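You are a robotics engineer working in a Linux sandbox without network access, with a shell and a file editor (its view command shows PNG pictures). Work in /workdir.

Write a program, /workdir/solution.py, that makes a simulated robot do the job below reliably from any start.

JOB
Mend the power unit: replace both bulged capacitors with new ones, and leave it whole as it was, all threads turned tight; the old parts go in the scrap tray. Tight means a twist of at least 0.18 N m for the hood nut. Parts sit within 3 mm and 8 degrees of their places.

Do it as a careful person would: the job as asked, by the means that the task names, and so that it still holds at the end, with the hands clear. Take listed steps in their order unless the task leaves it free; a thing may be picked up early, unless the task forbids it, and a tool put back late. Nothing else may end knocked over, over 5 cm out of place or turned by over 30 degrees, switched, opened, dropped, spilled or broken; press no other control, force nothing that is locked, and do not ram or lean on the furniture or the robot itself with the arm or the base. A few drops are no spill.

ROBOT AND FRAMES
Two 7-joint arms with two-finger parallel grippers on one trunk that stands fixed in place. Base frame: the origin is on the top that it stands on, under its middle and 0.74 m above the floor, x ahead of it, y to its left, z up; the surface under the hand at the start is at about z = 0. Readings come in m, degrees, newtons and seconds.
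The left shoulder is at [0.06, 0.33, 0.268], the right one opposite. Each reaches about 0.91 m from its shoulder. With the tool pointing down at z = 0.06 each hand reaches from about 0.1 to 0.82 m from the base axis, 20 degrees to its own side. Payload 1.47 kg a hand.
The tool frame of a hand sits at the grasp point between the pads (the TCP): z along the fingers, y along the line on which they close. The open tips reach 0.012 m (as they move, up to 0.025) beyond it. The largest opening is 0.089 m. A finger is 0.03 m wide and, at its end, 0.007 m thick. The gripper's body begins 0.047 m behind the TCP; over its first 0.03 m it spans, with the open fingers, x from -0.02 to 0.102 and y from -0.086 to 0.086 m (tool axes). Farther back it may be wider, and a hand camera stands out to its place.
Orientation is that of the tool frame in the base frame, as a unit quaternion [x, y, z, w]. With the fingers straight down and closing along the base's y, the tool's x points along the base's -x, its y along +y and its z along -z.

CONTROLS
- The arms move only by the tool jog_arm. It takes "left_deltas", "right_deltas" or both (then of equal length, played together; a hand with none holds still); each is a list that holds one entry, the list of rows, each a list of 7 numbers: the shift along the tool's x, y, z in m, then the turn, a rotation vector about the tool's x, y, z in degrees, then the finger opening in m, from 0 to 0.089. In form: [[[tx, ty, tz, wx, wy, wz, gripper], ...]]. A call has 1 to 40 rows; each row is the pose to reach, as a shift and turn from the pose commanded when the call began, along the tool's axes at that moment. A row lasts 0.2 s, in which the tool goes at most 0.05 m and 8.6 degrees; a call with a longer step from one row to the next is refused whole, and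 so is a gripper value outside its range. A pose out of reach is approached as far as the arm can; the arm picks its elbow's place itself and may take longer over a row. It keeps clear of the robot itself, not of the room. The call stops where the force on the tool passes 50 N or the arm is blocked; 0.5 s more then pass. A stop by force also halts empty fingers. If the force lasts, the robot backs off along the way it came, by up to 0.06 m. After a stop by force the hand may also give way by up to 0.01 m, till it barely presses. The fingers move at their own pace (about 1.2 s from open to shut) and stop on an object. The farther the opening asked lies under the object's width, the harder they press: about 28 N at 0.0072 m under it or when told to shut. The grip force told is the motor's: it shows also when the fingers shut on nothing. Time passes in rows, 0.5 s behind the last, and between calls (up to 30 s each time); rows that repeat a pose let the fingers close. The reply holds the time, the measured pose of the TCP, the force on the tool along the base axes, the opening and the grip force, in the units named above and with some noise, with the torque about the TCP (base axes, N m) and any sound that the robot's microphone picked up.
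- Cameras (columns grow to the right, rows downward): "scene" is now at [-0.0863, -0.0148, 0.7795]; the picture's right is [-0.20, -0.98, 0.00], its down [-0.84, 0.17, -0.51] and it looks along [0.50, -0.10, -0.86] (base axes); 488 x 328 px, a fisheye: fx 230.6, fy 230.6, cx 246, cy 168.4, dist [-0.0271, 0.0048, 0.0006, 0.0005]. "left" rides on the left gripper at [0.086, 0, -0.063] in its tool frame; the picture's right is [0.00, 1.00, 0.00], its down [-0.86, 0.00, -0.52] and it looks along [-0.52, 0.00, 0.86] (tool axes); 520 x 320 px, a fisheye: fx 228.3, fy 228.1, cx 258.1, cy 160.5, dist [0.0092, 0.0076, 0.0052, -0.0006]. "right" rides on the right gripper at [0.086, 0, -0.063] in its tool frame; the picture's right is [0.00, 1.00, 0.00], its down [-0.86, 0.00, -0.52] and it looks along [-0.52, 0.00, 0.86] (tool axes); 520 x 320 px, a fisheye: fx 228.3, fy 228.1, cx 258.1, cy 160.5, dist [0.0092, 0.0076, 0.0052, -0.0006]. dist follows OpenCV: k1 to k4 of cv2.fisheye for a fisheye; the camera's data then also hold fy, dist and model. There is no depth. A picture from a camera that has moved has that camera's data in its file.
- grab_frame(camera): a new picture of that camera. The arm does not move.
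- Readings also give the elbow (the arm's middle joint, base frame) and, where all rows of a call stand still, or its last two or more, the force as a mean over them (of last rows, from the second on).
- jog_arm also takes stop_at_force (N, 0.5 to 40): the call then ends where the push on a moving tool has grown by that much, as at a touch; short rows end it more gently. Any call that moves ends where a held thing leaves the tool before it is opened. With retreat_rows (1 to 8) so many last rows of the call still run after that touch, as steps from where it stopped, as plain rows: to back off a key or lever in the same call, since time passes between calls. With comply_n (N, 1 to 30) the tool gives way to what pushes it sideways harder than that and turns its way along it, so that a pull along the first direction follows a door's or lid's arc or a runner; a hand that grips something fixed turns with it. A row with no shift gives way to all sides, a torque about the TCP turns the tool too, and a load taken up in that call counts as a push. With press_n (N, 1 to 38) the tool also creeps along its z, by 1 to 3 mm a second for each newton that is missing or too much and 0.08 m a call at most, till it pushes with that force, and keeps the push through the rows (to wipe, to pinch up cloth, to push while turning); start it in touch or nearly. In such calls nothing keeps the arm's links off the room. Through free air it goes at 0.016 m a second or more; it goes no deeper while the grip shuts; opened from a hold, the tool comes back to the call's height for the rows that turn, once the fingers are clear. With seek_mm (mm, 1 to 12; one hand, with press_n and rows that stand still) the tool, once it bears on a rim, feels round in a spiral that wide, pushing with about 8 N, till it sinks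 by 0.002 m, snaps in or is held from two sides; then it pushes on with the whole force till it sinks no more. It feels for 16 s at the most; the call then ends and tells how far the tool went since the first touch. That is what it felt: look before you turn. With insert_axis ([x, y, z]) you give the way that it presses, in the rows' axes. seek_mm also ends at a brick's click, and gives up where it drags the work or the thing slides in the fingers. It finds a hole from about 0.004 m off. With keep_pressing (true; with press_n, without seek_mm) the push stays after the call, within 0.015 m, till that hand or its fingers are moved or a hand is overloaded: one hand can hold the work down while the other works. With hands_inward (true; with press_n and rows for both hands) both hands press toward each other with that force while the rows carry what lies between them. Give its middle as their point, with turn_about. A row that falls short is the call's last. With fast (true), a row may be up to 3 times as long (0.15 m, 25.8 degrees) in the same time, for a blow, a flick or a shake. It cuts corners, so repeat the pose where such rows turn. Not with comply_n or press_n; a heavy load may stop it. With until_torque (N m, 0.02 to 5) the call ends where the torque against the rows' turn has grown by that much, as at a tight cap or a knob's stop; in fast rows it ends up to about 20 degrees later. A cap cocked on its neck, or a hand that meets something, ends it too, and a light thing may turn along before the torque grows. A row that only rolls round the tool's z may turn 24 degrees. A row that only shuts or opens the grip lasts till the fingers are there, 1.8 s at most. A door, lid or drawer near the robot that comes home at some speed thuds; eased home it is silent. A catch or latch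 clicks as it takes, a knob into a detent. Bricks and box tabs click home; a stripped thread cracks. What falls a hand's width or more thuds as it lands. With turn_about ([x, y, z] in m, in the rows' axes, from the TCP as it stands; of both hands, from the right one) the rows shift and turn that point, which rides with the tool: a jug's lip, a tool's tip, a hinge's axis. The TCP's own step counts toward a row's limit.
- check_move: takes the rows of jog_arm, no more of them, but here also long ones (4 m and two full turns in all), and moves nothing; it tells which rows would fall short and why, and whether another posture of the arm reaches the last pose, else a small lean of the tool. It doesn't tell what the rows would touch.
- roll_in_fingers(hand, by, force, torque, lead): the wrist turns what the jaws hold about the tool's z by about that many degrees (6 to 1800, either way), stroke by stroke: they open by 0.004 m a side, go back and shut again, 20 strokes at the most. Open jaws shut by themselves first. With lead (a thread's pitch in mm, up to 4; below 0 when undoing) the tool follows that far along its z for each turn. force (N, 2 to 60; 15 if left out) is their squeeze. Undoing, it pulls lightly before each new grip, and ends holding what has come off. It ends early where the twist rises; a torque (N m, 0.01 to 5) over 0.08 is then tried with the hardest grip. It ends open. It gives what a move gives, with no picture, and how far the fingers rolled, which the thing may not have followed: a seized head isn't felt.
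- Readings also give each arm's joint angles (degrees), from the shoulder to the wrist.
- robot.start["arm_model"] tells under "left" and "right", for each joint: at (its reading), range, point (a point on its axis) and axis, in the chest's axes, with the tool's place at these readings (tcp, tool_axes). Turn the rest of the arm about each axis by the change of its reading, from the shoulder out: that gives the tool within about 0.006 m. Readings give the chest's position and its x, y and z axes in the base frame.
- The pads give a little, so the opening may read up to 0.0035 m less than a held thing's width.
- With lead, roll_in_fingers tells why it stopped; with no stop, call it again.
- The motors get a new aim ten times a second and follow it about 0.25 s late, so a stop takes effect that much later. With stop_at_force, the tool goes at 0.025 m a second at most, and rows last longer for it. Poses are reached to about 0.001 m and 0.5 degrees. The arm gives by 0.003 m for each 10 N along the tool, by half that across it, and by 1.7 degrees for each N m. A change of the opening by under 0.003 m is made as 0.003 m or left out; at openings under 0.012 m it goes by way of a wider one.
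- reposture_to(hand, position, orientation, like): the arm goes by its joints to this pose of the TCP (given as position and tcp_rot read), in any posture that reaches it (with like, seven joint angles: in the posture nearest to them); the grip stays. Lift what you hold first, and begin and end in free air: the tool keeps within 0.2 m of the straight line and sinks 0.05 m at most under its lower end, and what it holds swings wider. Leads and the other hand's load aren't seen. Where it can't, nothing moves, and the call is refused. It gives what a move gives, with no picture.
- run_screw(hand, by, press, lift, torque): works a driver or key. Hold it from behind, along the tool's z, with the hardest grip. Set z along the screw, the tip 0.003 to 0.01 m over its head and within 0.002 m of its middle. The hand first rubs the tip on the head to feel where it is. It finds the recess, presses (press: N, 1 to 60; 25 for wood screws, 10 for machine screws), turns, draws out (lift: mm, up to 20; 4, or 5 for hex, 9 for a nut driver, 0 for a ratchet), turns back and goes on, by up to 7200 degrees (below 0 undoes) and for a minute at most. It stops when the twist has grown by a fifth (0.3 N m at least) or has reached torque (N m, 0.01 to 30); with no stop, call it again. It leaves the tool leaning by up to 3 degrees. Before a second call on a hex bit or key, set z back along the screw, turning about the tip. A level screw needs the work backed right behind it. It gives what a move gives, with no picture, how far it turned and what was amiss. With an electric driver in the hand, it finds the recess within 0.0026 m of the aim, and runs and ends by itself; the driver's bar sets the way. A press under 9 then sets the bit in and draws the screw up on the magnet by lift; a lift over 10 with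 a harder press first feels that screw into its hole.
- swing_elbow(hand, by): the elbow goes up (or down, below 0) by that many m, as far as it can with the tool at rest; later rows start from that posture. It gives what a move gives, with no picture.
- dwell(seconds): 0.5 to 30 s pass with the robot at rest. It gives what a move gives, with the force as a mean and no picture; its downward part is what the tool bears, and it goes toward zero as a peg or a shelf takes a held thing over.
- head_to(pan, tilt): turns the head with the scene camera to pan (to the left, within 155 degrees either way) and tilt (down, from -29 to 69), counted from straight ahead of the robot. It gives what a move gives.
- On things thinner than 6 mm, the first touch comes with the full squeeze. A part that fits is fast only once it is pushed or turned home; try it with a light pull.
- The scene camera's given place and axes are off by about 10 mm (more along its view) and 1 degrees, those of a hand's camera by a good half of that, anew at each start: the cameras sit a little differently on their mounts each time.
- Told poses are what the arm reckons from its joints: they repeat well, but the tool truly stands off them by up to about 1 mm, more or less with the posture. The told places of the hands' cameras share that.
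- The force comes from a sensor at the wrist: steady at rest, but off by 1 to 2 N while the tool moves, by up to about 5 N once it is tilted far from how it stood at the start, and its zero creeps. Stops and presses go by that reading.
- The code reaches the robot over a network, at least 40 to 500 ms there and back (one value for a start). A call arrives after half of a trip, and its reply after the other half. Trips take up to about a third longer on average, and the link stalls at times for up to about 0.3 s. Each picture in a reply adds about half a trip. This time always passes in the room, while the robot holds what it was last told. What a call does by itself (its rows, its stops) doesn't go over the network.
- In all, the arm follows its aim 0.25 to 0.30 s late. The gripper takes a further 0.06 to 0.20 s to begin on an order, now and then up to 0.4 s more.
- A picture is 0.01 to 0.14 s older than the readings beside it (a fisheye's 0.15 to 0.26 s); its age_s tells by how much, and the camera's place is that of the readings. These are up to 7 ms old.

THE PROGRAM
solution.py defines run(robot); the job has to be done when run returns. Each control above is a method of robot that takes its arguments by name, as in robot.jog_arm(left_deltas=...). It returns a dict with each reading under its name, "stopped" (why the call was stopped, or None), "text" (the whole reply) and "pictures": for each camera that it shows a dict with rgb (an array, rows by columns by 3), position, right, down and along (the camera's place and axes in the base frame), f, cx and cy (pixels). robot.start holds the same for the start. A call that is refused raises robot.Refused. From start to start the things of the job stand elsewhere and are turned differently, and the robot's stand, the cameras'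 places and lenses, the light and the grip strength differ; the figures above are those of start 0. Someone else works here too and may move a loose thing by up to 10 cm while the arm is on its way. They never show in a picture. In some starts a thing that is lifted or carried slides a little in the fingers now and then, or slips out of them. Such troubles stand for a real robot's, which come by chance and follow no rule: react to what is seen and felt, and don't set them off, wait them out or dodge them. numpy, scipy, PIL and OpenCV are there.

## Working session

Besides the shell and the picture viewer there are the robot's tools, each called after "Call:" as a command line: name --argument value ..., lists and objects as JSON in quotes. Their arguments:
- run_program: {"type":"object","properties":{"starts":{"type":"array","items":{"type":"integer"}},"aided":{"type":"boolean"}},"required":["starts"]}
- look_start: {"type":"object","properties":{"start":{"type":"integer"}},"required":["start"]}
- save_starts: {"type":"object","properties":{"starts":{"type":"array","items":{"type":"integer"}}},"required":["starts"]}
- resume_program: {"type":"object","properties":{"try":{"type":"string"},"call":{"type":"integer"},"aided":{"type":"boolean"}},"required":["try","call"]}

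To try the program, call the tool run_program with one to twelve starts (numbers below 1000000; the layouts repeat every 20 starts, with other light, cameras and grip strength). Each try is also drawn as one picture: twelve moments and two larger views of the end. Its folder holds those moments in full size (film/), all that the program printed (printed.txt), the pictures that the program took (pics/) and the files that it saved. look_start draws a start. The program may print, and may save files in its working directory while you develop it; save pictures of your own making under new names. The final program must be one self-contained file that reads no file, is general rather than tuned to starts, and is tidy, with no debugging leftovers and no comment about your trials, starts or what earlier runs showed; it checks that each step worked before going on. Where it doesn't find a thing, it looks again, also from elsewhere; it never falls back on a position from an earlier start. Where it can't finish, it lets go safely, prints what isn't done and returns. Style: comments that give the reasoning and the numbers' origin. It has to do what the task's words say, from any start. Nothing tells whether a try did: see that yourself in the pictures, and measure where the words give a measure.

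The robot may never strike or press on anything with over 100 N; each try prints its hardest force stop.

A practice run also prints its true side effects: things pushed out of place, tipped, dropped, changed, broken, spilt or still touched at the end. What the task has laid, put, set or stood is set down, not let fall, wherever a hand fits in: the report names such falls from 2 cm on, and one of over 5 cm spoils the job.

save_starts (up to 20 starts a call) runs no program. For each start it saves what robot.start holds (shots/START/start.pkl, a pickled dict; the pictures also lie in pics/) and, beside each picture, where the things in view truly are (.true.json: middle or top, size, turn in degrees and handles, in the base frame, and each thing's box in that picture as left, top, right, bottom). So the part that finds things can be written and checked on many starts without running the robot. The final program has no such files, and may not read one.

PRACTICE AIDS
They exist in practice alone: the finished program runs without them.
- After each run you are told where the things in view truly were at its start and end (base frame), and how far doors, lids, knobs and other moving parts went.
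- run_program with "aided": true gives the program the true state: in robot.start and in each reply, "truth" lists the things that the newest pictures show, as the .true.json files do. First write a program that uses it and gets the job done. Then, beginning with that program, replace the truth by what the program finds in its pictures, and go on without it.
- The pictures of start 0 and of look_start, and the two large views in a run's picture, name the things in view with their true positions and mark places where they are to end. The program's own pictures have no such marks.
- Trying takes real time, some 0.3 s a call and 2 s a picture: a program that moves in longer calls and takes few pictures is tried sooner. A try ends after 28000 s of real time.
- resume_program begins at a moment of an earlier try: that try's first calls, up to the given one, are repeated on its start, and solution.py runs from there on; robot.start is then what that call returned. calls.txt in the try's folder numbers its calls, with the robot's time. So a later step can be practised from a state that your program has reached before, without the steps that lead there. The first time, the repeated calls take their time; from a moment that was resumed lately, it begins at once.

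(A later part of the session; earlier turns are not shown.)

Call:
run_program --starts '[212,213,214,215,216,217,218,219,220,221,222,223]'

```text
start 212: the program ran to its end; ended at 929 s after 451 calls; force stops 0; side effects: none; picture: runs/037_start212/film.png
truly, at the start (base frame, m): vented hood middle [0.349, 0.15, 0.062], turned -90.0 degrees; capacitor middle [0.211, 0.068, 0.02], turned -158.0 degrees; capacitor middle [0.269, -0.11, 0.041], turned -90.0 degrees; hood nut middle [0.349, 0.248, 0.083], turned -90.0 degrees; hood nut middle [0.349, 0.052, 0.083], turned -90.0 degrees; scrap top [0.384, -0.085, 0.012], turned -90.0 degrees; power unit leaflet middle [0.585, 0.15, 0.141], turned -90.0 degrees; power unit middle [0.349, 0.15, 0.05], turned -90.0 degrees; scrap tray middle [0.384, -0.085, 0.02], turned -90.0 degrees; power job board middle [0.424, 0.15, 0.012], turned -90.0 degrees
truly, at the end (base frame, m): vented hood middle [0.35, 0.151, 0.062], turned -90.0 degrees; hood nut middle [0.348, 0.249, 0.083], turned 38.0 degrees; hood nut middle [0.349, 0.053, 0.083], turned 61.0 degrees; bulged capacitor middle [0.372, -0.109, 0.024], turned 84.0 degrees; bulged capacitor middle [0.383, -0.058, 0.024], turned -83.0 degrees; scrap top [0.384, -0.085, 0.012], turned -90.0 degrees; power unit middle [0.349, 0.151, 0.05], turned -90.0 degrees; power job board middle [0.424, 0.15, 0.012], turned -90.0 degrees; scrap tray middle [0.384, -0.085, 0.02], turned -90.0 degrees; power unit leaflet middle [0.585, 0.15, 0.141], turned -90.0 degrees; screen cloth middle [0.243, -0.636, 0.02], its own corners [[0.127, -0.591, 0.001], [0.174, -0.71, 0.001], [0.308, -0.653, 0.001], [0.255, -0.535, 0.001]], 20% lying open; pocket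 torch middle [0.035, -0.535, 0.048], turned -86.0 degrees; caddy leaflet middle [0.479, -0.5, 0.133], turned -90.0 degrees; valve carton middle [-0.035, -0.535, 0.038], turned -86.0 degrees
install cap: the capacitor is no longer where it was seen
Done: both capacitors are replaced, the old ones are in the tray and the nuts are tight.

start 213: the program ran to its end; ended at 824 s after 403 calls; force stops 0; side effects: none; picture: runs/037_start213/film.png
truly, at the start (base frame, m): vented hood middle [0.399, 0.1, 0.062], turned -90.0 degrees; capacitor middle [0.231, -0.034, 0.02], turned 22.0 degrees; capacitor middle [0.339, -0.237, 0.02], turned 91.0 degrees; hood nut middle [0.399, 0.198, 0.083], turned -90.0 degrees; hood nut middle [0.399, 0.002, 0.083], turned -90.0 degrees; scrap top [0.434, -0.135, 0.012], turned -90.0 degrees; power unit middle [0.399, 0.1, 0.05], turned -90.0 degrees; power job board middle [0.474, 0.1, 0.012], turned -90.0 degrees; scrap tray middle [0.434, -0.135, 0.02], turned -90.0 degrees; power unit leaflet middle [0.635, 0.1, 0.141], turned -90.0 degrees
truly, at the end (base frame, m): vented hood middle [0.399, 0.101, 0.062], turned -90.0 degrees; hood nut middle [0.398, 0.198, 0.083], turned 42.0 degrees; hood nut middle [0.399, 0.002, 0.083], turned 62.0 degrees; bulged capacitor middle [0.42, -0.162, 0.024], turned 87.0 degrees; bulged capacitor middle [0.433, -0.108, 0.024], turned -89.0 degrees; scrap top [0.434, -0.135, 0.012], turned -90.0 degrees; power unit middle [0.398, 0.1, 0.05], turned -90.0 degrees; power job board middle [0.474, 0.1, 0.012], turned -90.0 degrees; scrap tray middle [0.434, -0.135, 0.02], turned -90.0 degrees; power unit leaflet middle [0.635, 0.1, 0.141], turned -90.0 degrees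; pocket torch middle [0.085, -0.585, 0.048], turned -86.0 degrees; screen cloth middle [0.293, -0.686, 0.02], its own corners [[0.177, -0.641, 0.001], [0.224, -0.76, 0.001], [0.358, -0.703, 0.001], [0.304, -0.585, 0.001]], 20% lying open; valve carton middle [0.015, -0.585, 0.038], turned -86.0 degrees; caddy leaflet middle [0.529, -0.55, 0.133], turned -90.0 degrees
Done: both capacitors are replaced, the old ones are in the tray and the nuts are tight.

start 214: the program ran to its end; ended at 964 s after 407 calls; force stops 0; side effects: none; picture: runs/037_start214/film.png
truly, at the start (base frame, m): vented hood middle [0.399, 0.15, 0.062], turned -90.0 degrees; capacitor middle [0.249, -0.009, 0.02], turned 59.0 degrees; capacitor middle [0.319, -0.11, 0.041], turned -90.0 degrees; hood nut middle [0.399, 0.248, 0.083], turned -90.0 degrees; hood nut middle [0.399, 0.052, 0.083], turned -90.0 degrees; scrap top [0.434, -0.085, 0.012], turned -90.0 degrees; scrap tray middle [0.434, -0.085, 0.02], turned -90.0 degrees; power unit middle [0.399, 0.15, 0.05], turned -90.0 degrees; power unit leaflet middle [0.635, 0.15, 0.141], turned -90.0 degrees; power job board middle [0.474, 0.15, 0.012], turned -90.0 degrees
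truly, at the end (base frame, m): vented hood middle [0.4, 0.15, 0.062], turned -90.0 degrees; hood nut middle [0.398, 0.248, 0.083], turned 41.0 degrees; hood nut middle [0.399, 0.052, 0.083], turned 58.0 degrees; bulged capacitor middle [0.422, -0.111, 0.024], turned 89.0 degrees; bulged capacitor middle [0.427, -0.053, 0.024], turned 89.0 degrees; scrap top [0.434, -0.085, 0.012], turned -90.0 degrees; power unit middle [0.399, 0.15, 0.05], turned -90.0 degrees; power job board middle [0.474, 0.15, 0.012], turned -90.0 degrees; scrap tray middle [0.434, -0.085, 0.02], turned -90.0 degrees; power unit leaflet middle [0.635, 0.15, 0.141], turned -90.0 degrees; pocket torch middle [0.085, -0.535, 0.048], turned -86.0 degrees; screen cloth middle [0.293, -0.636, 0.02], its own corners [[0.177, -0.591, 0.001], [0.224, -0.71, 0.001], [0.358, -0.653, 0.001], [0.305, -0.535, 0.001]], 20% lying open; valve carton middle [0.015, -0.535, 0.038], turned -86.0 degrees; caddy leaflet middle [0.529, -0.5, 0.133], turned -90.0 degrees
Done: both capacitors are replaced, the old ones are in the tray and the nuts are tight.

start 215: the program ran to its end; ended at 937 s after 439 calls; force stops 0; side effects: none; picture: runs/037_start215/film.png
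truly, at the start (base frame, m): vented hood middle [0.399, 0.1, 0.062], turned -90.0 degrees; capacitor middle [0.282, -0.115, 0.02], turned 5.0 degrees; capacitor middle [0.357, -0.21, 0.02], turned -52.0 degrees; hood nut middle [0.399, 0.198, 0.083], turned -90.0 degrees; hood nut middle [0.399, 0.002, 0.083], turned -90.0 degrees; scrap top [0.434, -0.135, 0.012], turned -90.0 degrees; power unit middle [0.399, 0.1, 0.05], turned -90.0 degrees; scrap tray middle [0.434, -0.135, 0.02], turned -90.0 degrees; power unit leaflet middle [0.635, 0.1, 0.141], turned -90.0 degrees; power job board middle [0.474, 0.1, 0.012], turned -90.0 degrees
truly, at the end (base frame, m): vented hood middle [0.398, 0.101, 0.062], turned -90.0 degrees; hood nut middle [0.397, 0.198, 0.083], turned 54.0 degrees; hood nut middle [0.399, 0.002, 0.083], turned 64.0 degrees; bulged capacitor middle [0.422, -0.162, 0.024], turned 88.0 degrees; bulged capacitor middle [0.44, -0.11, 0.024], turned -86.0 degrees; scrap top [0.434, -0.135, 0.012], turned -90.0 degrees; power unit middle [0.398, 0.1, 0.05], turned -90.0 degrees; power job board middle [0.474, 0.1, 0.012], turned -90.0 degrees; scrap tray middle [0.434, -0.135, 0.02], turned -90.0 degrees; power unit leaflet middle [0.635, 0.1, 0.141], turned -90.0 degrees; pocket torch middle [0.085, -0.585, 0.048], turned -86.0 degrees; screen cloth middle [0.293, -0.686, 0.02], its own corners [[0.177, -0.641, 0.001], [0.224, -0.76, 0.001], [0.358, -0.703, 0.001], [0.304, -0.585, 0.001]], 20% lying open; valve carton middle [0.015, -0.585, 0.038], turned -86.0 degrees; caddy leaflet middle [0.529, -0.55, 0.133], turned -90.0 degrees
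Done: both capacitors are replaced, the old ones are in the tray and the nuts are tight.

start 216: the program ran to its end; ended at 986 s after 465 calls; force stops 0; side effects: none; picture: runs/037_start216/film.png
truly, at the start (base frame, m): vented hood middle [0.399, 0.2, 0.062], turned -90.0 degrees; capacitor middle [0.299, 0.067, 0.02], turned 95.0 degrees; capacitor middle [0.351, -0.129, 0.02], turned 142.0 degrees; hood nut middle [0.399, 0.298, 0.083], turned -90.0 degrees; hood nut middle [0.399, 0.102, 0.083], turned -90.0 degrees; scrap top [0.434, -0.035, 0.012], turned -90.0 degrees; power unit middle [0.399, 0.2, 0.05], turned -90.0 degrees; power unit leaflet middle [0.635, 0.2, 0.141], turned -90.0 degrees; power job board middle [0.474, 0.2, 0.012], turned -90.0 degrees; scrap tray middle [0.434, -0.035, 0.02], turned -90.0 degrees
truly, at the end (base frame, m): vented hood middle [0.4, 0.201, 0.062], turned -90.0 degrees; hood nut middle [0.399, 0.298, 0.083], turned -66.0 degrees; hood nut middle [0.399, 0.102, 0.083], turned 55.0 degrees; bulged capacitor middle [0.423, -0.059, 0.024], turned 84.0 degrees; bulged capacitor middle [0.431, -0.002, 0.024], turned 83.0 degrees; scrap top [0.434, -0.035, 0.012], turned -90.0 degrees; power unit middle [0.399, 0.2, 0.05], turned -90.0 degrees; power job board middle [0.474, 0.2, 0.012], turned -90.0 degrees; scrap tray middle [0.434, -0.035, 0.02], turned -90.0 degrees; power unit leaflet middle [0.635, 0.2, 0.141], turned -90.0 degrees; screen cloth middle [0.293, -0.586, 0.02], its own corners [[0.177, -0.541, 0.001], [0.224, -0.66, 0.001], [0.358, -0.603, 0.001], [0.304, -0.485, 0.001]], 20% lying open; pocket torch middle [0.085, -0.485, 0.048], turned -86.0 degrees; valve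 carton middle [0.015, -0.485, 0.038], turned -86.0 degrees
Done: both capacitors are replaced, the old ones are in the tray and the nuts are tight.

start 217: the program ran to its end; ended at 894 s after 419 calls; force stops 0; side effects: none; picture: runs/037_start217/film.png
truly, at the start (base frame, m): vented hood middle [0.399, 0.05, 0.062], turned -90.0 degrees; capacitor middle [0.259, -0.091, 0.02], turned 6.0 degrees; capacitor middle [0.314, -0.277, 0.02], turned 139.0 degrees; hood nut middle [0.399, 0.148, 0.083], turned -90.0 degrees; hood nut middle [0.399, -0.048, 0.083], turned -90.0 degrees; scrap top [0.416, -0.238, 0.012], turned 81.0 degrees; power unit middle [0.399, 0.05, 0.05], turned -90.0 degrees; power job board middle [0.474, 0.05, 0.012], turned -90.0 degrees; power unit leaflet middle [0.635, 0.05, 0.141], turned -90.0 degrees; scrap tray middle [0.416, -0.238, 0.02], turned 81.0 degrees
truly, at the end (base frame, m): vented hood middle [0.399, 0.051, 0.062], turned -90.0 degrees; hood nut middle [0.399, 0.148, 0.083], turned 51.0 degrees; hood nut middle [0.398, -0.048, 0.083], turned 59.0 degrees; bulged capacitor middle [0.4, -0.262, 0.024], turned 81.0 degrees; bulged capacitor middle [0.41, -0.206, 0.024], turned 79.0 degrees; scrap top [0.416, -0.238, 0.012], turned 81.0 degrees; power unit middle [0.399, 0.05, 0.05], turned -90.0 degrees; power job board middle [0.474, 0.05, 0.012], turned -90.0 degrees; power unit leaflet middle [0.635, 0.05, 0.141], turned -90.0 degrees; scrap tray middle [0.416, -0.238, 0.02], turned 81.0 degrees; pocket torch middle [0.085, -0.635, 0.048], turned -86.0 degrees; valve carton middle [0.015, -0.635, 0.038], turned -86.0 degrees; screen cloth middle [0.293, -0.736, 0.02], its own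 corners [[0.177, -0.691, 0.001], [0.224, -0.81, 0.001], [0.358, -0.753, 0.001], [0.304, -0.635, 0.001]], 20% lying open; caddy leaflet middle [0.529, -0.6, 0.133], turned -90.0 degrees
Done: both capacitors are replaced, the old ones are in the tray and the nuts are tight.

start 218: the program ran to its end; ended at 918 s after 400 calls; force stops 0; side effects: none; picture: runs/037_start218/film.png
truly, at the start (base frame, m): vented hood middle [0.349, 0.05, 0.062], turned -90.0 degrees; capacitor middle [0.202, -0.157, 0.02], turned 28.0 degrees; capacitor middle [0.264, -0.249, 0.025], turned -111.0 degrees; hood nut middle [0.349, 0.148, 0.083], turned -90.0 degrees; hood nut middle [0.349, -0.048, 0.083], turned -90.0 degrees; scrap top [0.384, -0.185, 0.012], turned -90.0 degrees; power unit leaflet middle [0.585, 0.05, 0.141], turned -90.0 degrees; power unit middle [0.349, 0.05, 0.05], turned -90.0 degrees; power job board middle [0.424, 0.05, 0.012], turned -90.0 degrees; scrap tray middle [0.384, -0.185, 0.02], turned -90.0 degrees
truly, at the end (base frame, m): vented hood middle [0.349, 0.051, 0.062], turned -90.0 degrees; hood nut middle [0.348, 0.148, 0.083], turned 49.0 degrees; hood nut middle [0.349, -0.048, 0.083], turned -30.0 degrees; bulged capacitor middle [0.372, -0.211, 0.024], turned 89.0 degrees; bulged capacitor middle [0.386, -0.152, 0.024], turned 86.0 degrees; scrap top [0.384, -0.185, 0.012], turned -90.0 degrees; power unit middle [0.349, 0.05, 0.05], turned -90.0 degrees; power job board middle [0.424, 0.05, 0.012], turned -90.0 degrees; scrap tray middle [0.384, -0.185, 0.02], turned -90.0 degrees; power unit leaflet middle [0.585, 0.05, 0.141], turned -90.0 degrees; pocket torch middle [0.035, -0.635, 0.048],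 turned -86.0 degrees; screen cloth middle [0.243, -0.736, 0.02], its own corners [[0.127, -0.691, 0.001], [0.174, -0.81, 0.001], [0.308, -0.753, 0.001], [0.254, -0.635, 0.001]], 20% lying open; caddy leaflet middle [0.479, -0.6, 0.133], turned -90.0 degrees; valve carton middle [-0.035, -0.635, 0.038], turned -86.0 degrees
Done: both capacitors are replaced, the old ones are in the tray and the nuts are tight.

start 219: the program ran to its end; ended at 892 s after 435 calls; force stops 0; side effects: none; picture: runs/037_start219/film.png
truly, at the start (base frame, m): vented hood middle [0.399, 0.1, 0.062], turned -90.0 degrees; capacitor middle [0.319, -0.09, 0.041], turned -90.0 degrees; capacitor middle [0.316, -0.248, 0.02], turned -168.0 degrees; hood nut middle [0.399, 0.198, 0.083], turned -90.0 degrees; hood nut middle [0.399, 0.002, 0.083], turned -90.0 degrees; scrap top [0.412, -0.147, 0.012], turned 108.0 degrees; power unit middle [0.399, 0.1, 0.05], turned -90.0 degrees; power unit leaflet middle [0.635, 0.1, 0.141], turned -90.0 degrees; power job board middle [0.474, 0.1, 0.012], turned -90.0 degrees; scrap tray middle [0.412, -0.147, 0.02], turned 108.0 degrees
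truly, at the end (base frame, m): vented hood middle [0.4, 0.101, 0.062], turned -90.0 degrees; hood nut middle [0.399, 0.198, 0.083], turned 46.0 degrees; hood nut middle [0.399, 0.002, 0.083], turned 58.0 degrees; bulged capacitor middle [0.407, -0.177, 0.024], turned 105.0 degrees; bulged capacitor middle [0.401, -0.119, 0.024], turned 107.0 degrees; scrap top [0.412, -0.147, 0.012], turned 108.0 degrees; power unit middle [0.399, 0.1, 0.05], turned -90.0 degrees; power job board middle [0.474, 0.1, 0.012], turned -90.0 degrees; power unit leaflet middle [0.635, 0.1, 0.141], turned -90.0 degrees; scrap tray middle [0.412, -0.147, 0.02], turned 108.0 degrees; pocket torch middle [0.085, -0.585, 0.048], turned -86.0 degrees; screen cloth middle [0.293, -0.686, 0.02], its own corners [[0.177, -0.641, 0.001], [0.224, -0.76, 0.001], [0.358, -0.703, 0.001], [0.304, -0.585, 0.001]], 20% lying open; valve carton middle [0.015, -0.585, 0.038], turned -86.0 degrees; caddy leaflet middle [0.529, -0.55, 0.133], turned -90.0 degrees
Done: both capacitors are replaced, the old ones are in the tray and the nuts are tight.

start 220: the program ran to its end; ended at 1025 s after 484 calls; force stops 0; side effects: none; picture: runs/037_start220/film.png
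truly, at the start (base frame, m): vented hood middle [0.399, 0.1, 0.062], turned -90.0 degrees; capacitor middle [0.278, -0.143, 0.02], turned 4.0 degrees; capacitor middle [0.319, -0.16, 0.041], turned -90.0 degrees; hood nut middle [0.399, 0.198, 0.083], turned -90.0 degrees; hood nut middle [0.399, 0.002, 0.083], turned -90.0 degrees; scrap top [0.405, -0.168, 0.012], turned 96.0 degrees; power unit middle [0.399, 0.1, 0.05], turned -90.0 degrees; scrap tray middle [0.405, -0.168, 0.02], turned 96.0 degrees; power unit leaflet middle [0.635, 0.1, 0.141], turned -90.0 degrees; power job board middle [0.474, 0.1, 0.012], turned -90.0 degrees
truly, at the end (base frame, m): vented hood middle [0.4, 0.1, 0.062], turned -90.0 degrees; hood nut middle [0.399, 0.198, 0.083], turned 43.0 degrees; hood nut middle [0.399, 0.002, 0.083], turned 57.0 degrees; bulged capacitor middle [0.395, -0.196, 0.024], turned 94.0 degrees; bulged capacitor middle [0.4, -0.137, 0.024], turned 94.0 degrees; scrap top [0.405, -0.168, 0.012], turned 96.0 degrees; power unit middle [0.399, 0.1, 0.05], turned -90.0 degrees; power job board middle [0.474, 0.1, 0.012], turned -90.0 degrees; power unit leaflet middle [0.635, 0.1, 0.141], turned -90.0 degrees; scrap tray middle [0.405, -0.168, 0.02], turned 96.0 degrees; pocket torch middle [0.085, -0.585, 0.048], turned -86.0 degrees; screen cloth middle [0.293, -0.686, 0.02], its own corners [[0.177, -0.641, 0.001], [0.224, -0.76, 0.001], [0.358, -0.703, 0.001], [0.304, -0.585, 0.001]], 20% lying open; valve carton middle [0.015, -0.585, 0.038], turned -86.0 degrees; caddy leaflet middle [0.529, -0.55, 0.133], turned -90.0 degrees
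install cap: the pins do not find the hole in the holder
put back: the clamp bar is no longer where it was seen
Done: both capacitors are replaced, the old ones are in the tray and the nuts are tight.

start 221: the program ran to its end; ended at 2571 s after 1073 calls; force stops 0; side effects: none; picture: runs/037_start221/film.png
truly, at the start (base frame, m): vented hood middle [0.399, 0.05, 0.062], turned -90.0 degrees; capacitor middle [0.269, -0.13, 0.02], turned -45.0 degrees; capacitor middle [0.319, -0.21, 0.041], turned -90.0 degrees; hood nut middle [0.399, 0.148, 0.083], turned -90.0 degrees; hood nut middle [0.399, -0.048, 0.083], turned -90.0 degrees; scrap top [0.397, -0.24, 0.012], turned -95.0 degrees; power unit leaflet middle [0.635, 0.05, 0.141], turned -90.0 degrees; power unit middle [0.399, 0.05, 0.05], turned -90.0 degrees; power job board middle [0.474, 0.05, 0.012], turned -90.0 degrees; scrap tray middle [0.397, -0.24, 0.02], turned -95.0 degrees
truly, at the end (base frame, m): clamp bar middle [0.394, 0.385, 0.012], turned 0.0 degrees; vented hood middle [0.394, 0.254, 0.043], turned 0.0 degrees; capacitor middle [0.32, -0.137, 0.076], turned -1.0 degrees; capacitor middle [0.399, 0.072, 0.043], turned -90.0 degrees; capacitor middle [0.399, 0.028, 0.043], turned -90.0 degrees; capacitor middle [0.399, -0.016, 0.043], turned -90.0 degrees; hood nut middle [0.344, 0.345, 0.015], turned 74.0 degrees; hood nut middle [0.444, 0.344, 0.015], turned 91.0 degrees; bulged capacitor middle [0.381, -0.27, 0.024], turned -94.0 degrees; scrap top [0.397, -0.24, 0.012], turned -95.0 degrees; scrap tray middle [0.397, -0.24, 0.02], turned -95.0 degrees; power unit middle [0.399, 0.05, 0.05], turned -90.0 degrees; power job board middle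 [0.474, 0.05, 0.012], turned -90.0 degrees; pocket torch middle [0.085, -0.635, 0.048], turned -86.0 degrees; power unit leaflet middle [0.635, 0.05, 0.141], turned -90.0 degrees; valve carton middle [0.015, -0.635, 0.038], turned -86.0 degrees
install cap: the capacitor does not go in
install cap: there is no room to set the capacitor down
install cap: something is in the way
install cap: the fingers met something on the way down
install cap: something is in the way
install cap: something is in the way
install cap: the capacitor is no longer where it was seen
install cap: something is in the way
install cap: something is in the way
install cap: something is in the way
install cap: something is in the way
Stopped: something is in the way.  Not done: fit new capacitor 2, put the clamp bar back, put the hood back, put the left nut back, put the right nut back, tighten the left nut, tighten the right nut, withdraw the hand.

start 222: the program ran to its end; ended at 970 s after 408 calls; force stops 0; side effects: none; picture: runs/037_start222/film.png
truly, at the start (base frame, m): vented hood middle [0.399, 0.1, 0.062], turned -90.0 degrees; capacitor middle [0.244, -0.046, 0.02], turned 2.0 degrees; capacitor middle [0.373, -0.139, 0.02], turned -28.0 degrees; hood nut middle [0.399, 0.198, 0.083], turned -90.0 degrees; hood nut middle [0.399, 0.002, 0.083], turned -90.0 degrees; scrap top [0.325, -0.244, 0.012], turned -7.0 degrees; scrap tray middle [0.325, -0.244, 0.02], turned -7.0 degrees; power unit middle [0.399, 0.1, 0.05], turned -90.0 degrees; power job board middle [0.474, 0.1, 0.012], turned -90.0 degrees; power unit leaflet middle [0.635, 0.1, 0.141], turned -90.0 degrees
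truly, at the end (base frame, m): vented hood middle [0.4, 0.101, 0.062], turned -90.0 degrees; hood nut middle [0.399, 0.198, 0.083], turned 38.0 degrees; hood nut middle [0.399, 0.002, 0.083], turned 57.0 degrees; bulged capacitor middle [0.358, -0.236, 0.024], turned -7.0 degrees; bulged capacitor middle [0.299, -0.231, 0.024], turned -7.0 degrees; scrap top [0.325, -0.244, 0.012], turned -7.0 degrees; power unit middle [0.399, 0.1, 0.05], turned -90.0 degrees; power job board middle [0.474, 0.1, 0.012], turned -90.0 degrees; power unit leaflet middle [0.635, 0.1, 0.141], turned -90.0 degrees; pocket torch middle [0.085, -0.585, 0.048], turned -86.0 degrees; scrap tray middle [0.325, -0.244, 0.02], turned -7.0 degrees; screen cloth middle [0.293, -0.686, 0.02], its own corners [[0.177, -0.641, 0.001], [0.224, -0.76, 0.001], [0.358, -0.703, 0.001], [0.304, -0.585, 0.001]], 20% lying open; valve carton middle [0.015, -0.585, 0.038], turned -86.0 degrees; caddy leaflet middle [0.529, -0.55, 0.133], turned -90.0 degrees
Done: both capacitors are replaced, the old ones are in the tray and the nuts are tight.

start 223: the program ran to its end; ended at 1058 s after 471 calls; force stops 0; side effects: none; picture: runs/037_start223/film.png
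truly, at the start (base frame, m): vented hood middle [0.399, 0.1, 0.062], turned -90.0 degrees; capacitor middle [0.25, -0.004, 0.02], turned -162.0 degrees; capacitor middle [0.356, -0.242, 0.02], turned 90.0 degrees; hood nut middle [0.399, 0.198, 0.083], turned -90.0 degrees; hood nut middle [0.399, 0.002, 0.083], turned -90.0 degrees; scrap top [0.434, -0.135, 0.012], turned -90.0 degrees; scrap tray middle [0.434, -0.135, 0.02], turned -90.0 degrees; power unit leaflet middle [0.635, 0.1, 0.141], turned -90.0 degrees; power unit middle [0.399, 0.1, 0.05], turned -90.0 degrees; power job board middle [0.474, 0.1, 0.012], turned -90.0 degrees; caddy leaflet middle [0.529, -0.55, 0.133], turned -90.0 degrees
truly, at the end (base frame, m): vented hood middle [0.398, 0.1, 0.062], turned -90.0 degrees; hood nut middle [0.398, 0.198, 0.083], turned 121.0 degrees; hood nut middle [0.399, 0.002, 0.083], turned 59.0 degrees; bulged capacitor middle [0.423, -0.159, 0.024], turned 81.0 degrees; bulged capacitor middle [0.427, -0.104, 0.024], turned 86.0 degrees; scrap top [0.434, -0.135, 0.012], turned -90.0 degrees; power unit middle [0.398, 0.1, 0.05], turned -90.0 degrees; power job board middle [0.474, 0.1, 0.012], turned -90.0 degrees; scrap tray middle [0.434, -0.135, 0.02], turned -90.0 degrees; power unit leaflet middle [0.635, 0.1, 0.141], turned -90.0 degrees; pocket torch middle [0.085, -0.585, 0.048], turned -86.0 degrees; screen cloth middle [0.293, -0.686, 0.02], its own corners [[0.177, -0.641, 0.001], [0.224, -0.76, 0.001], [0.358, -0.703, 0.001], [0.304, -0.585, 0.001]], 20% lying open; valve carton middle [0.015, -0.585, 0.038], turned -86.0 degrees; caddy leaflet middle [0.529, -0.55, 0.133], turned -90.0 degrees
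take off: the part slipped out of the fingers
Done: both capacitors are replaced, the old ones are in the tray and the nuts are tight.
```

```bash
cd /workdir; ls runs/037_start221; wc -l runs/037_start221/calls.txt; head -5 runs/037_start221/calls.txt | cut -c1-300; cat dev/inside.py; python3 dev/inside.py runs/037_*
```

```text
calls.txt
film
film.png
pics
printed.txt
solution.py
1073 runs/037_start221/calls.txt
1 3.6 s jog_arm
2 9.1 s jog_arm
3 9.3 s grab_frame
4 15.8 s jog_arm
5 16.0 s grab_frame
import sys,glob,json,cv2,numpy as np
rows=[]
for d in sys.argv[1:]:
    c=[]
    for j in sorted(glob.glob(d+'/pics/*_left.json'),key=lambda f:int(f.split('/')[-1].split('_')[0])):
        m=json.load(open(j))
        if abs(m['position'][2]-0.218)<0.004 and m['right'][0]**2>0.97 and m['position'][0]>0.33 and m['along'][1]>0:
            im=cv2.imread(j[:-4]+'png'); mid=im[150:300,200:320].reshape(-1,3).astype(int)
            c.append((j,im,np.mean(mid[:,2]>1.6*mid[:,0]+8)))
    c=[x for x in c if x[2]>0.25]
    # last two distinct sightings of the open unit: without and with the bar
    red=lambda im:np.mean((im[100:300,245:275,2].astype(int)>2.4*im[100:300,245:275,1].astype(int)+10))
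    wb=[x for x in c if red(x[1])>0.2]; nb=[x for x in c if red(x[1])<=0.2]
    t=[cv2.resize(x[1][60:320,160:360],None,fx=1.25,fy=1.25,interpolation=cv2.INTER_CUBIC) for x in (nb[-1],(wb or c)[-1])]
    t=np.hstack(t); cv2.putText(t,d.split('start')[-1],(4,18),0,0.6,(0,255,0),2); rows.append(t)
while len(rows)%3: rows.append(rows[0]*0)
cv2.imwrite('/workdir/view/a.png',np.vstack([np.hstack(rows[i:i+3]) for i in range(0,len(rows),3)]))
```

View /workdir/runs/037_start221/film.png

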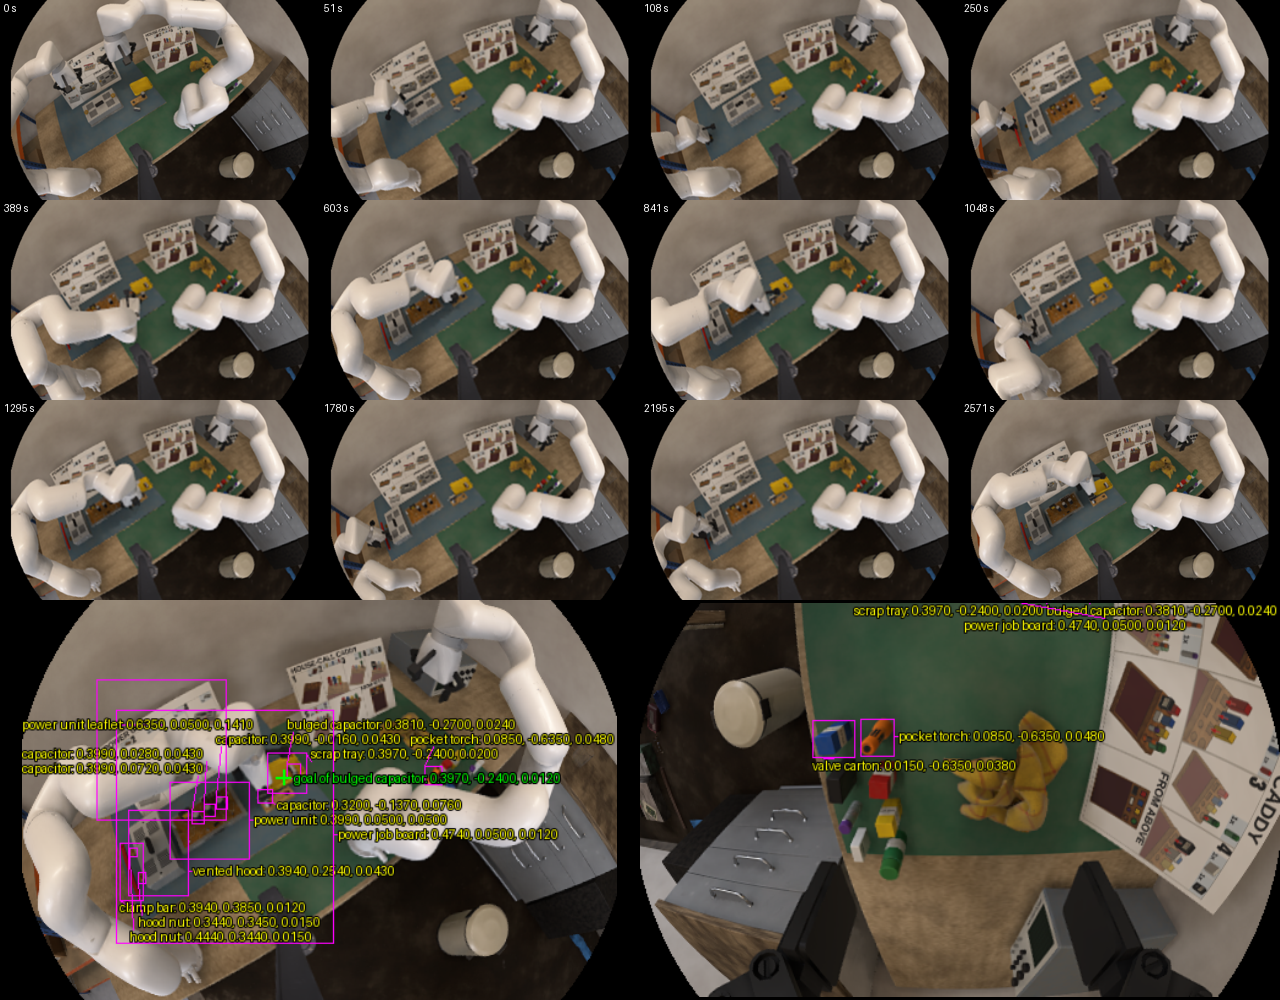

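```bash
cd /workdir; cat runs/037_start221/printed.txt | head -30; ls runs/037_start221/pics/*.png | wc -l; cat dev/pv.py; cat dev/lg.sh; cat dev/track.py; cat src/hooks.py; cat src/d_all.py
```

```text
install cap: the capacitor does not go in
install cap: there is no room to set the capacitor down
install cap: something is in the way
install cap: the fingers met something on the way down
install cap: something is in the way
install cap: something is in the way
install cap: the capacitor is no longer where it was seen
install cap: something is in the way
install cap: something is in the way
install cap: something is in the way
install cap: something is in the way
Stopped: something is in the way.  Not done: fit new capacitor 2, put the clamp bar back, put the hood back, put the left nut back, put the right nut back, tighten the left nut, tighten the right nut, withdraw the hand.
433
# usage: pv.py run n1 n2 ...   (picture numbers = call numbers) -> view/a.png
exec(open('/workdir/dev/vis1.py').read())
ims=[]
for a in sys.argv[1:]:
    if 'start' in a: V=runviews(a); continue
    n=max(k for k in V if k<=int(a)); ims.append(full(V[n],None,None,1.25)); cv2.putText(ims[-1],str(n),(5,20),0,0.6,(255,255,0),2)
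save('a',grid(ims,2))
#!/bin/bash
# compact log view: lg.sh run [from [to]]
sed -e 's/left joints allow a turn about the tool.s z of: \[[^]]*\]//; s/right joints allow.*//' -e 's/  */ /g' -e 's/, / /g' -e "s/{'stop_at_force': \([0-9.]*\)}/sf\1/" -e 's/STOP stopped in row \([0-9]*\) (left hand): the force on the tool changed by as much as was asked.\{0,8\}/TOUCH r\1/' -e 's/ lean=-\?0\.[0-2]//' /workdir/runs/$1/log.txt | grep -v '^ *\[[0-9]*\] t=[0-9.]* pic' | grep -v '^ *File\|~~\|^  *[a-z]\|^$\|^During' | awk -v a="${2:-0}" -v b="${3:-99999}" '{ if (match($0,/^ *\[[0-9]+\]/)) { n=substr($0,RSTART,RLENGTH); gsub(/[^0-9]/,"",n); n+=0 } if (n>=a+0 && n<=b+0) print }' | { if [ -z "$Q" ]; then sed 's/ q=\[[^]]*\]//'; else cat; fi; } | cut -c1-${W:-260}
import sys,glob,json,cv2,numpy as np
exec(open('/workdir/final_v1.py').read())
d=sys.argv[1]; U=Pose([float(sys.argv[2]),float(sys.argv[3]),0])
calls=[l.split() for l in open(d+'/calls.txt')]
grabs=[(int(c[0]),float(c[1])) for c in calls if c[3]=='grab_frame']
files=sorted(glob.glob(d+'/pics/*_left.json'),key=lambda f:int(f.split('/')[-1].split('_')[0]))[1:]
mount=Pose([0.086,0,-0.063],np.column_stack([[0,1,0],[-0.857,0,-0.515],[-0.515,0,0.857]]))
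print(len(grabs),len(files))
for j,(n,t) in zip(files,grabs):
    m=json.load(open(j)); m['rgb']=cv2.imread(j[:-4]+'png')[...,::-1]
    cam=camera_pose(m); v=View(m,cam@mount.inverse(),mount,0.04)
    if abs(v.tool.p[0]-U.p[0])>0.02 or abs(v.tool.p[1]-U.p[1])>0.16: continue
    out=[]
    for name,shape,z in (('base',BASE,BASE_Z),('hood',HOOD,HOOD_Z)):
        try:
            k=refine(v,shape,U@Pose([0,0,z]))
            if k.quality>0.5: out.append(f'{name} {k.quality:.2f} {np.round((k.pose.p-U.p)[:2]*1000,1)} {k.pose.yaw:.2f}')
        except Exception as e: pass
    print(j.split('/')[-1][:3],n,t,np.round(v.tool.p*1000),*out)
# ---------------------------------------------------------------------------- DEV HOOKS
import sys, pickle, base64, zlib, traceback, time
np.set_printoptions(suppress=True, linewidth=250, precision=2)
def _f(x):
    if isinstance(x, (float, np.floating)): return f'{x:.4g}' if abs(x) < 0.1 else f'{x:.2f}'
    if isinstance(x, dict): return '{' + ', '.join(f'{k}: {_f(v)}' for k, v in x.items()) + '}'
    if isinstance(x, (list, tuple)): return '(' + ', '.join(_f(v) for v in x) + ')'
    return str(x)
class Spy:
    def __init__(s, robot, n0=0):
        s._r, s.start, s.Refused, s.n, s.t, s.truth, s.seen = robot, robot.start, robot.Refused, n0, 0, None, {}
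    def __getattr__(s, name):
        def call(**kw):
            r = getattr(s._r, name)(**kw); s.n += 1
            s.t = r.get('time_s', s.t)
            assert s.t < CAP_T, 'time cap'
            if r.get('truth'): s.truth = r['truth']
            side = 'right' if 'right_deltas' in kw else 'left'
            opt = {k: v for k, v in kw.items() if not k.endswith('deltas')}
            extra = [l for l in r['text'].split('\n') if not l.startswith(('left_', 'right_', 'time_s', 'chest', 'head pan', 'stopped', 'taken', 'truth'))]
            if name == 'check_move': print(f'  [{s.n}] check', r['text'][:150].replace('\n', ' '))
            elif name == 'grab_frame': print(f'  [{s.n}] t={s.t} pic')
            else:
                R = Rotation.from_quat(r[side + '_tcp_rot']).as_matrix()
                rows = len(kw[side + '_deltas'][0]) if side + '_deltas' in kw else ''
                print(f"  [{s.n}] t={s.t} {side[0]}{rows} {opt or ''} p={np.round(np.array(r[side+'_position'])*1000,1)} yaw={heading(R[:,1])-90:.1f} lean={np.degrees(np.arctan2(R[2,0],-R[2,2])):.1f} F={r[side+'_contact_force']} Tz={r[side+'_wrist_torque'][2]} w={r[side+'_gripper_width']} q={np.round(r[side+'_joint angles']).astype(int)} {'STOP ' + str(r['stopped'])[:90] if r['stopped'] else ''}", *[e[:160] for e in extra])
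            sys.stdout.flush()
            return r
        return call
Job.note = lambda self, *w: print('*', *[_f(x) for x in w])
_look, _views = Job.look, []
def _spied_look(self):
    v = _look(self)
    _views.append(dict(n=self.robot.n, tool=(v.tool.p, v.tool.R), mount=(self.mount.p, self.mount.R), truth=self.robot.truth,
                       unit=self.unit and (self.unit.p, self.unit.R), w=self.arm.width))
    pickle.dump(_views, open('views.pkl', 'wb'))
    return v
Job.look = _spied_look
def _pack(x):
    if isinstance(x, Pose): return ('@P', x.p.tolist(), x.R.tolist())
    if isinstance(x, Stance): return ('@S', x.p.tolist(), float(x.yaw), float(x.lean))
    if isinstance(x, np.ndarray): return ('@A', x.tolist())
    if isinstance(x, np.generic): return x.item()
    if isinstance(x, dict): return {k: _pack(v) for k, v in x.items()}
    if isinstance(x, list): return [_pack(v) for v in x]
    if isinstance(x, tuple): return ('@T', [_pack(v) for v in x])
    return x
def _unpack(x):
    if isinstance(x, tuple) and x and x[0] == '@P': return Pose(x[1], np.array(x[2]))
    if isinstance(x, tuple) and x and x[0] == '@S': return Stance(np.array(x[1]), x[2], x[3])
    if isinstance(x, tuple) and x and x[0] == '@A': return np.array(x[1])
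    if isinstance(x, tuple) and x and x[0] == '@T': return tuple(_unpack(v) for v in x[1])
    if isinstance(x, dict): return {k: _unpack(v) for k, v in x.items()}
    if isinstance(x, list): return [_unpack(v) for v in x]
    return x
def checkpoint(job, k):
    st = dict(step=k, n=job.robot.n, job=_pack({a: b for a, b in job.__dict__.items() if a not in ('robot', 'arm')}),
              arm=_pack({a: getattr(job.arm, a) for a in ('aim', 'opening', 'holding')}))
    open('states.txt', 'a').write(repr(st) + '\n')
def restore(robot, st):
    job = Job.__new__(Job); job.robot = robot; job.arm = Arm(robot, 'left')
    job.__dict__.update(_unpack(st['job'])); job.arm.__dict__.update(_unpack(st['arm']))
    return job
STATE, TRIES, CAP_T = None, 8, 2200
def dev_run(robot, body):
    out = sys.stdout; sys.stdout = open('log.txt', 'w'); msg = 'END ok'
    print('*', __import__('os').getcwd())
    spy = Spy(robot, STATE['n'] if STATE else 0)
    try:
        body(restore(spy, STATE) if STATE else Job(spy))
    except Exception as e:
        traceback.print_exc(file=sys.stdout); msg = f'END {type(e).__name__} {e}'[:200]
    print(msg, spy.t); sys.stdout.close(); sys.stdout = out
    print(msg, spy.t, [l.strip()[:70] for l in open('log.txt') if l[0] not in ' *=ETD<\n'][:6])
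START = int(__import__('os').getcwd().split('start')[-1]) if 'start' in __import__('os').getcwd() else -1
def do_steps(job, which=range(99)):
    for k, (name, step, *args) in enumerate(job.steps()):
        if k not in which or STATE and k < STATE['step']: continue
        print('==', k, name, job.robot.t); checkpoint(job, k)
        job.attempt(step, *args, tries=TRIES)
    checkpoint(job, 99)
def run(robot): dev_run(robot, do_steps)
```

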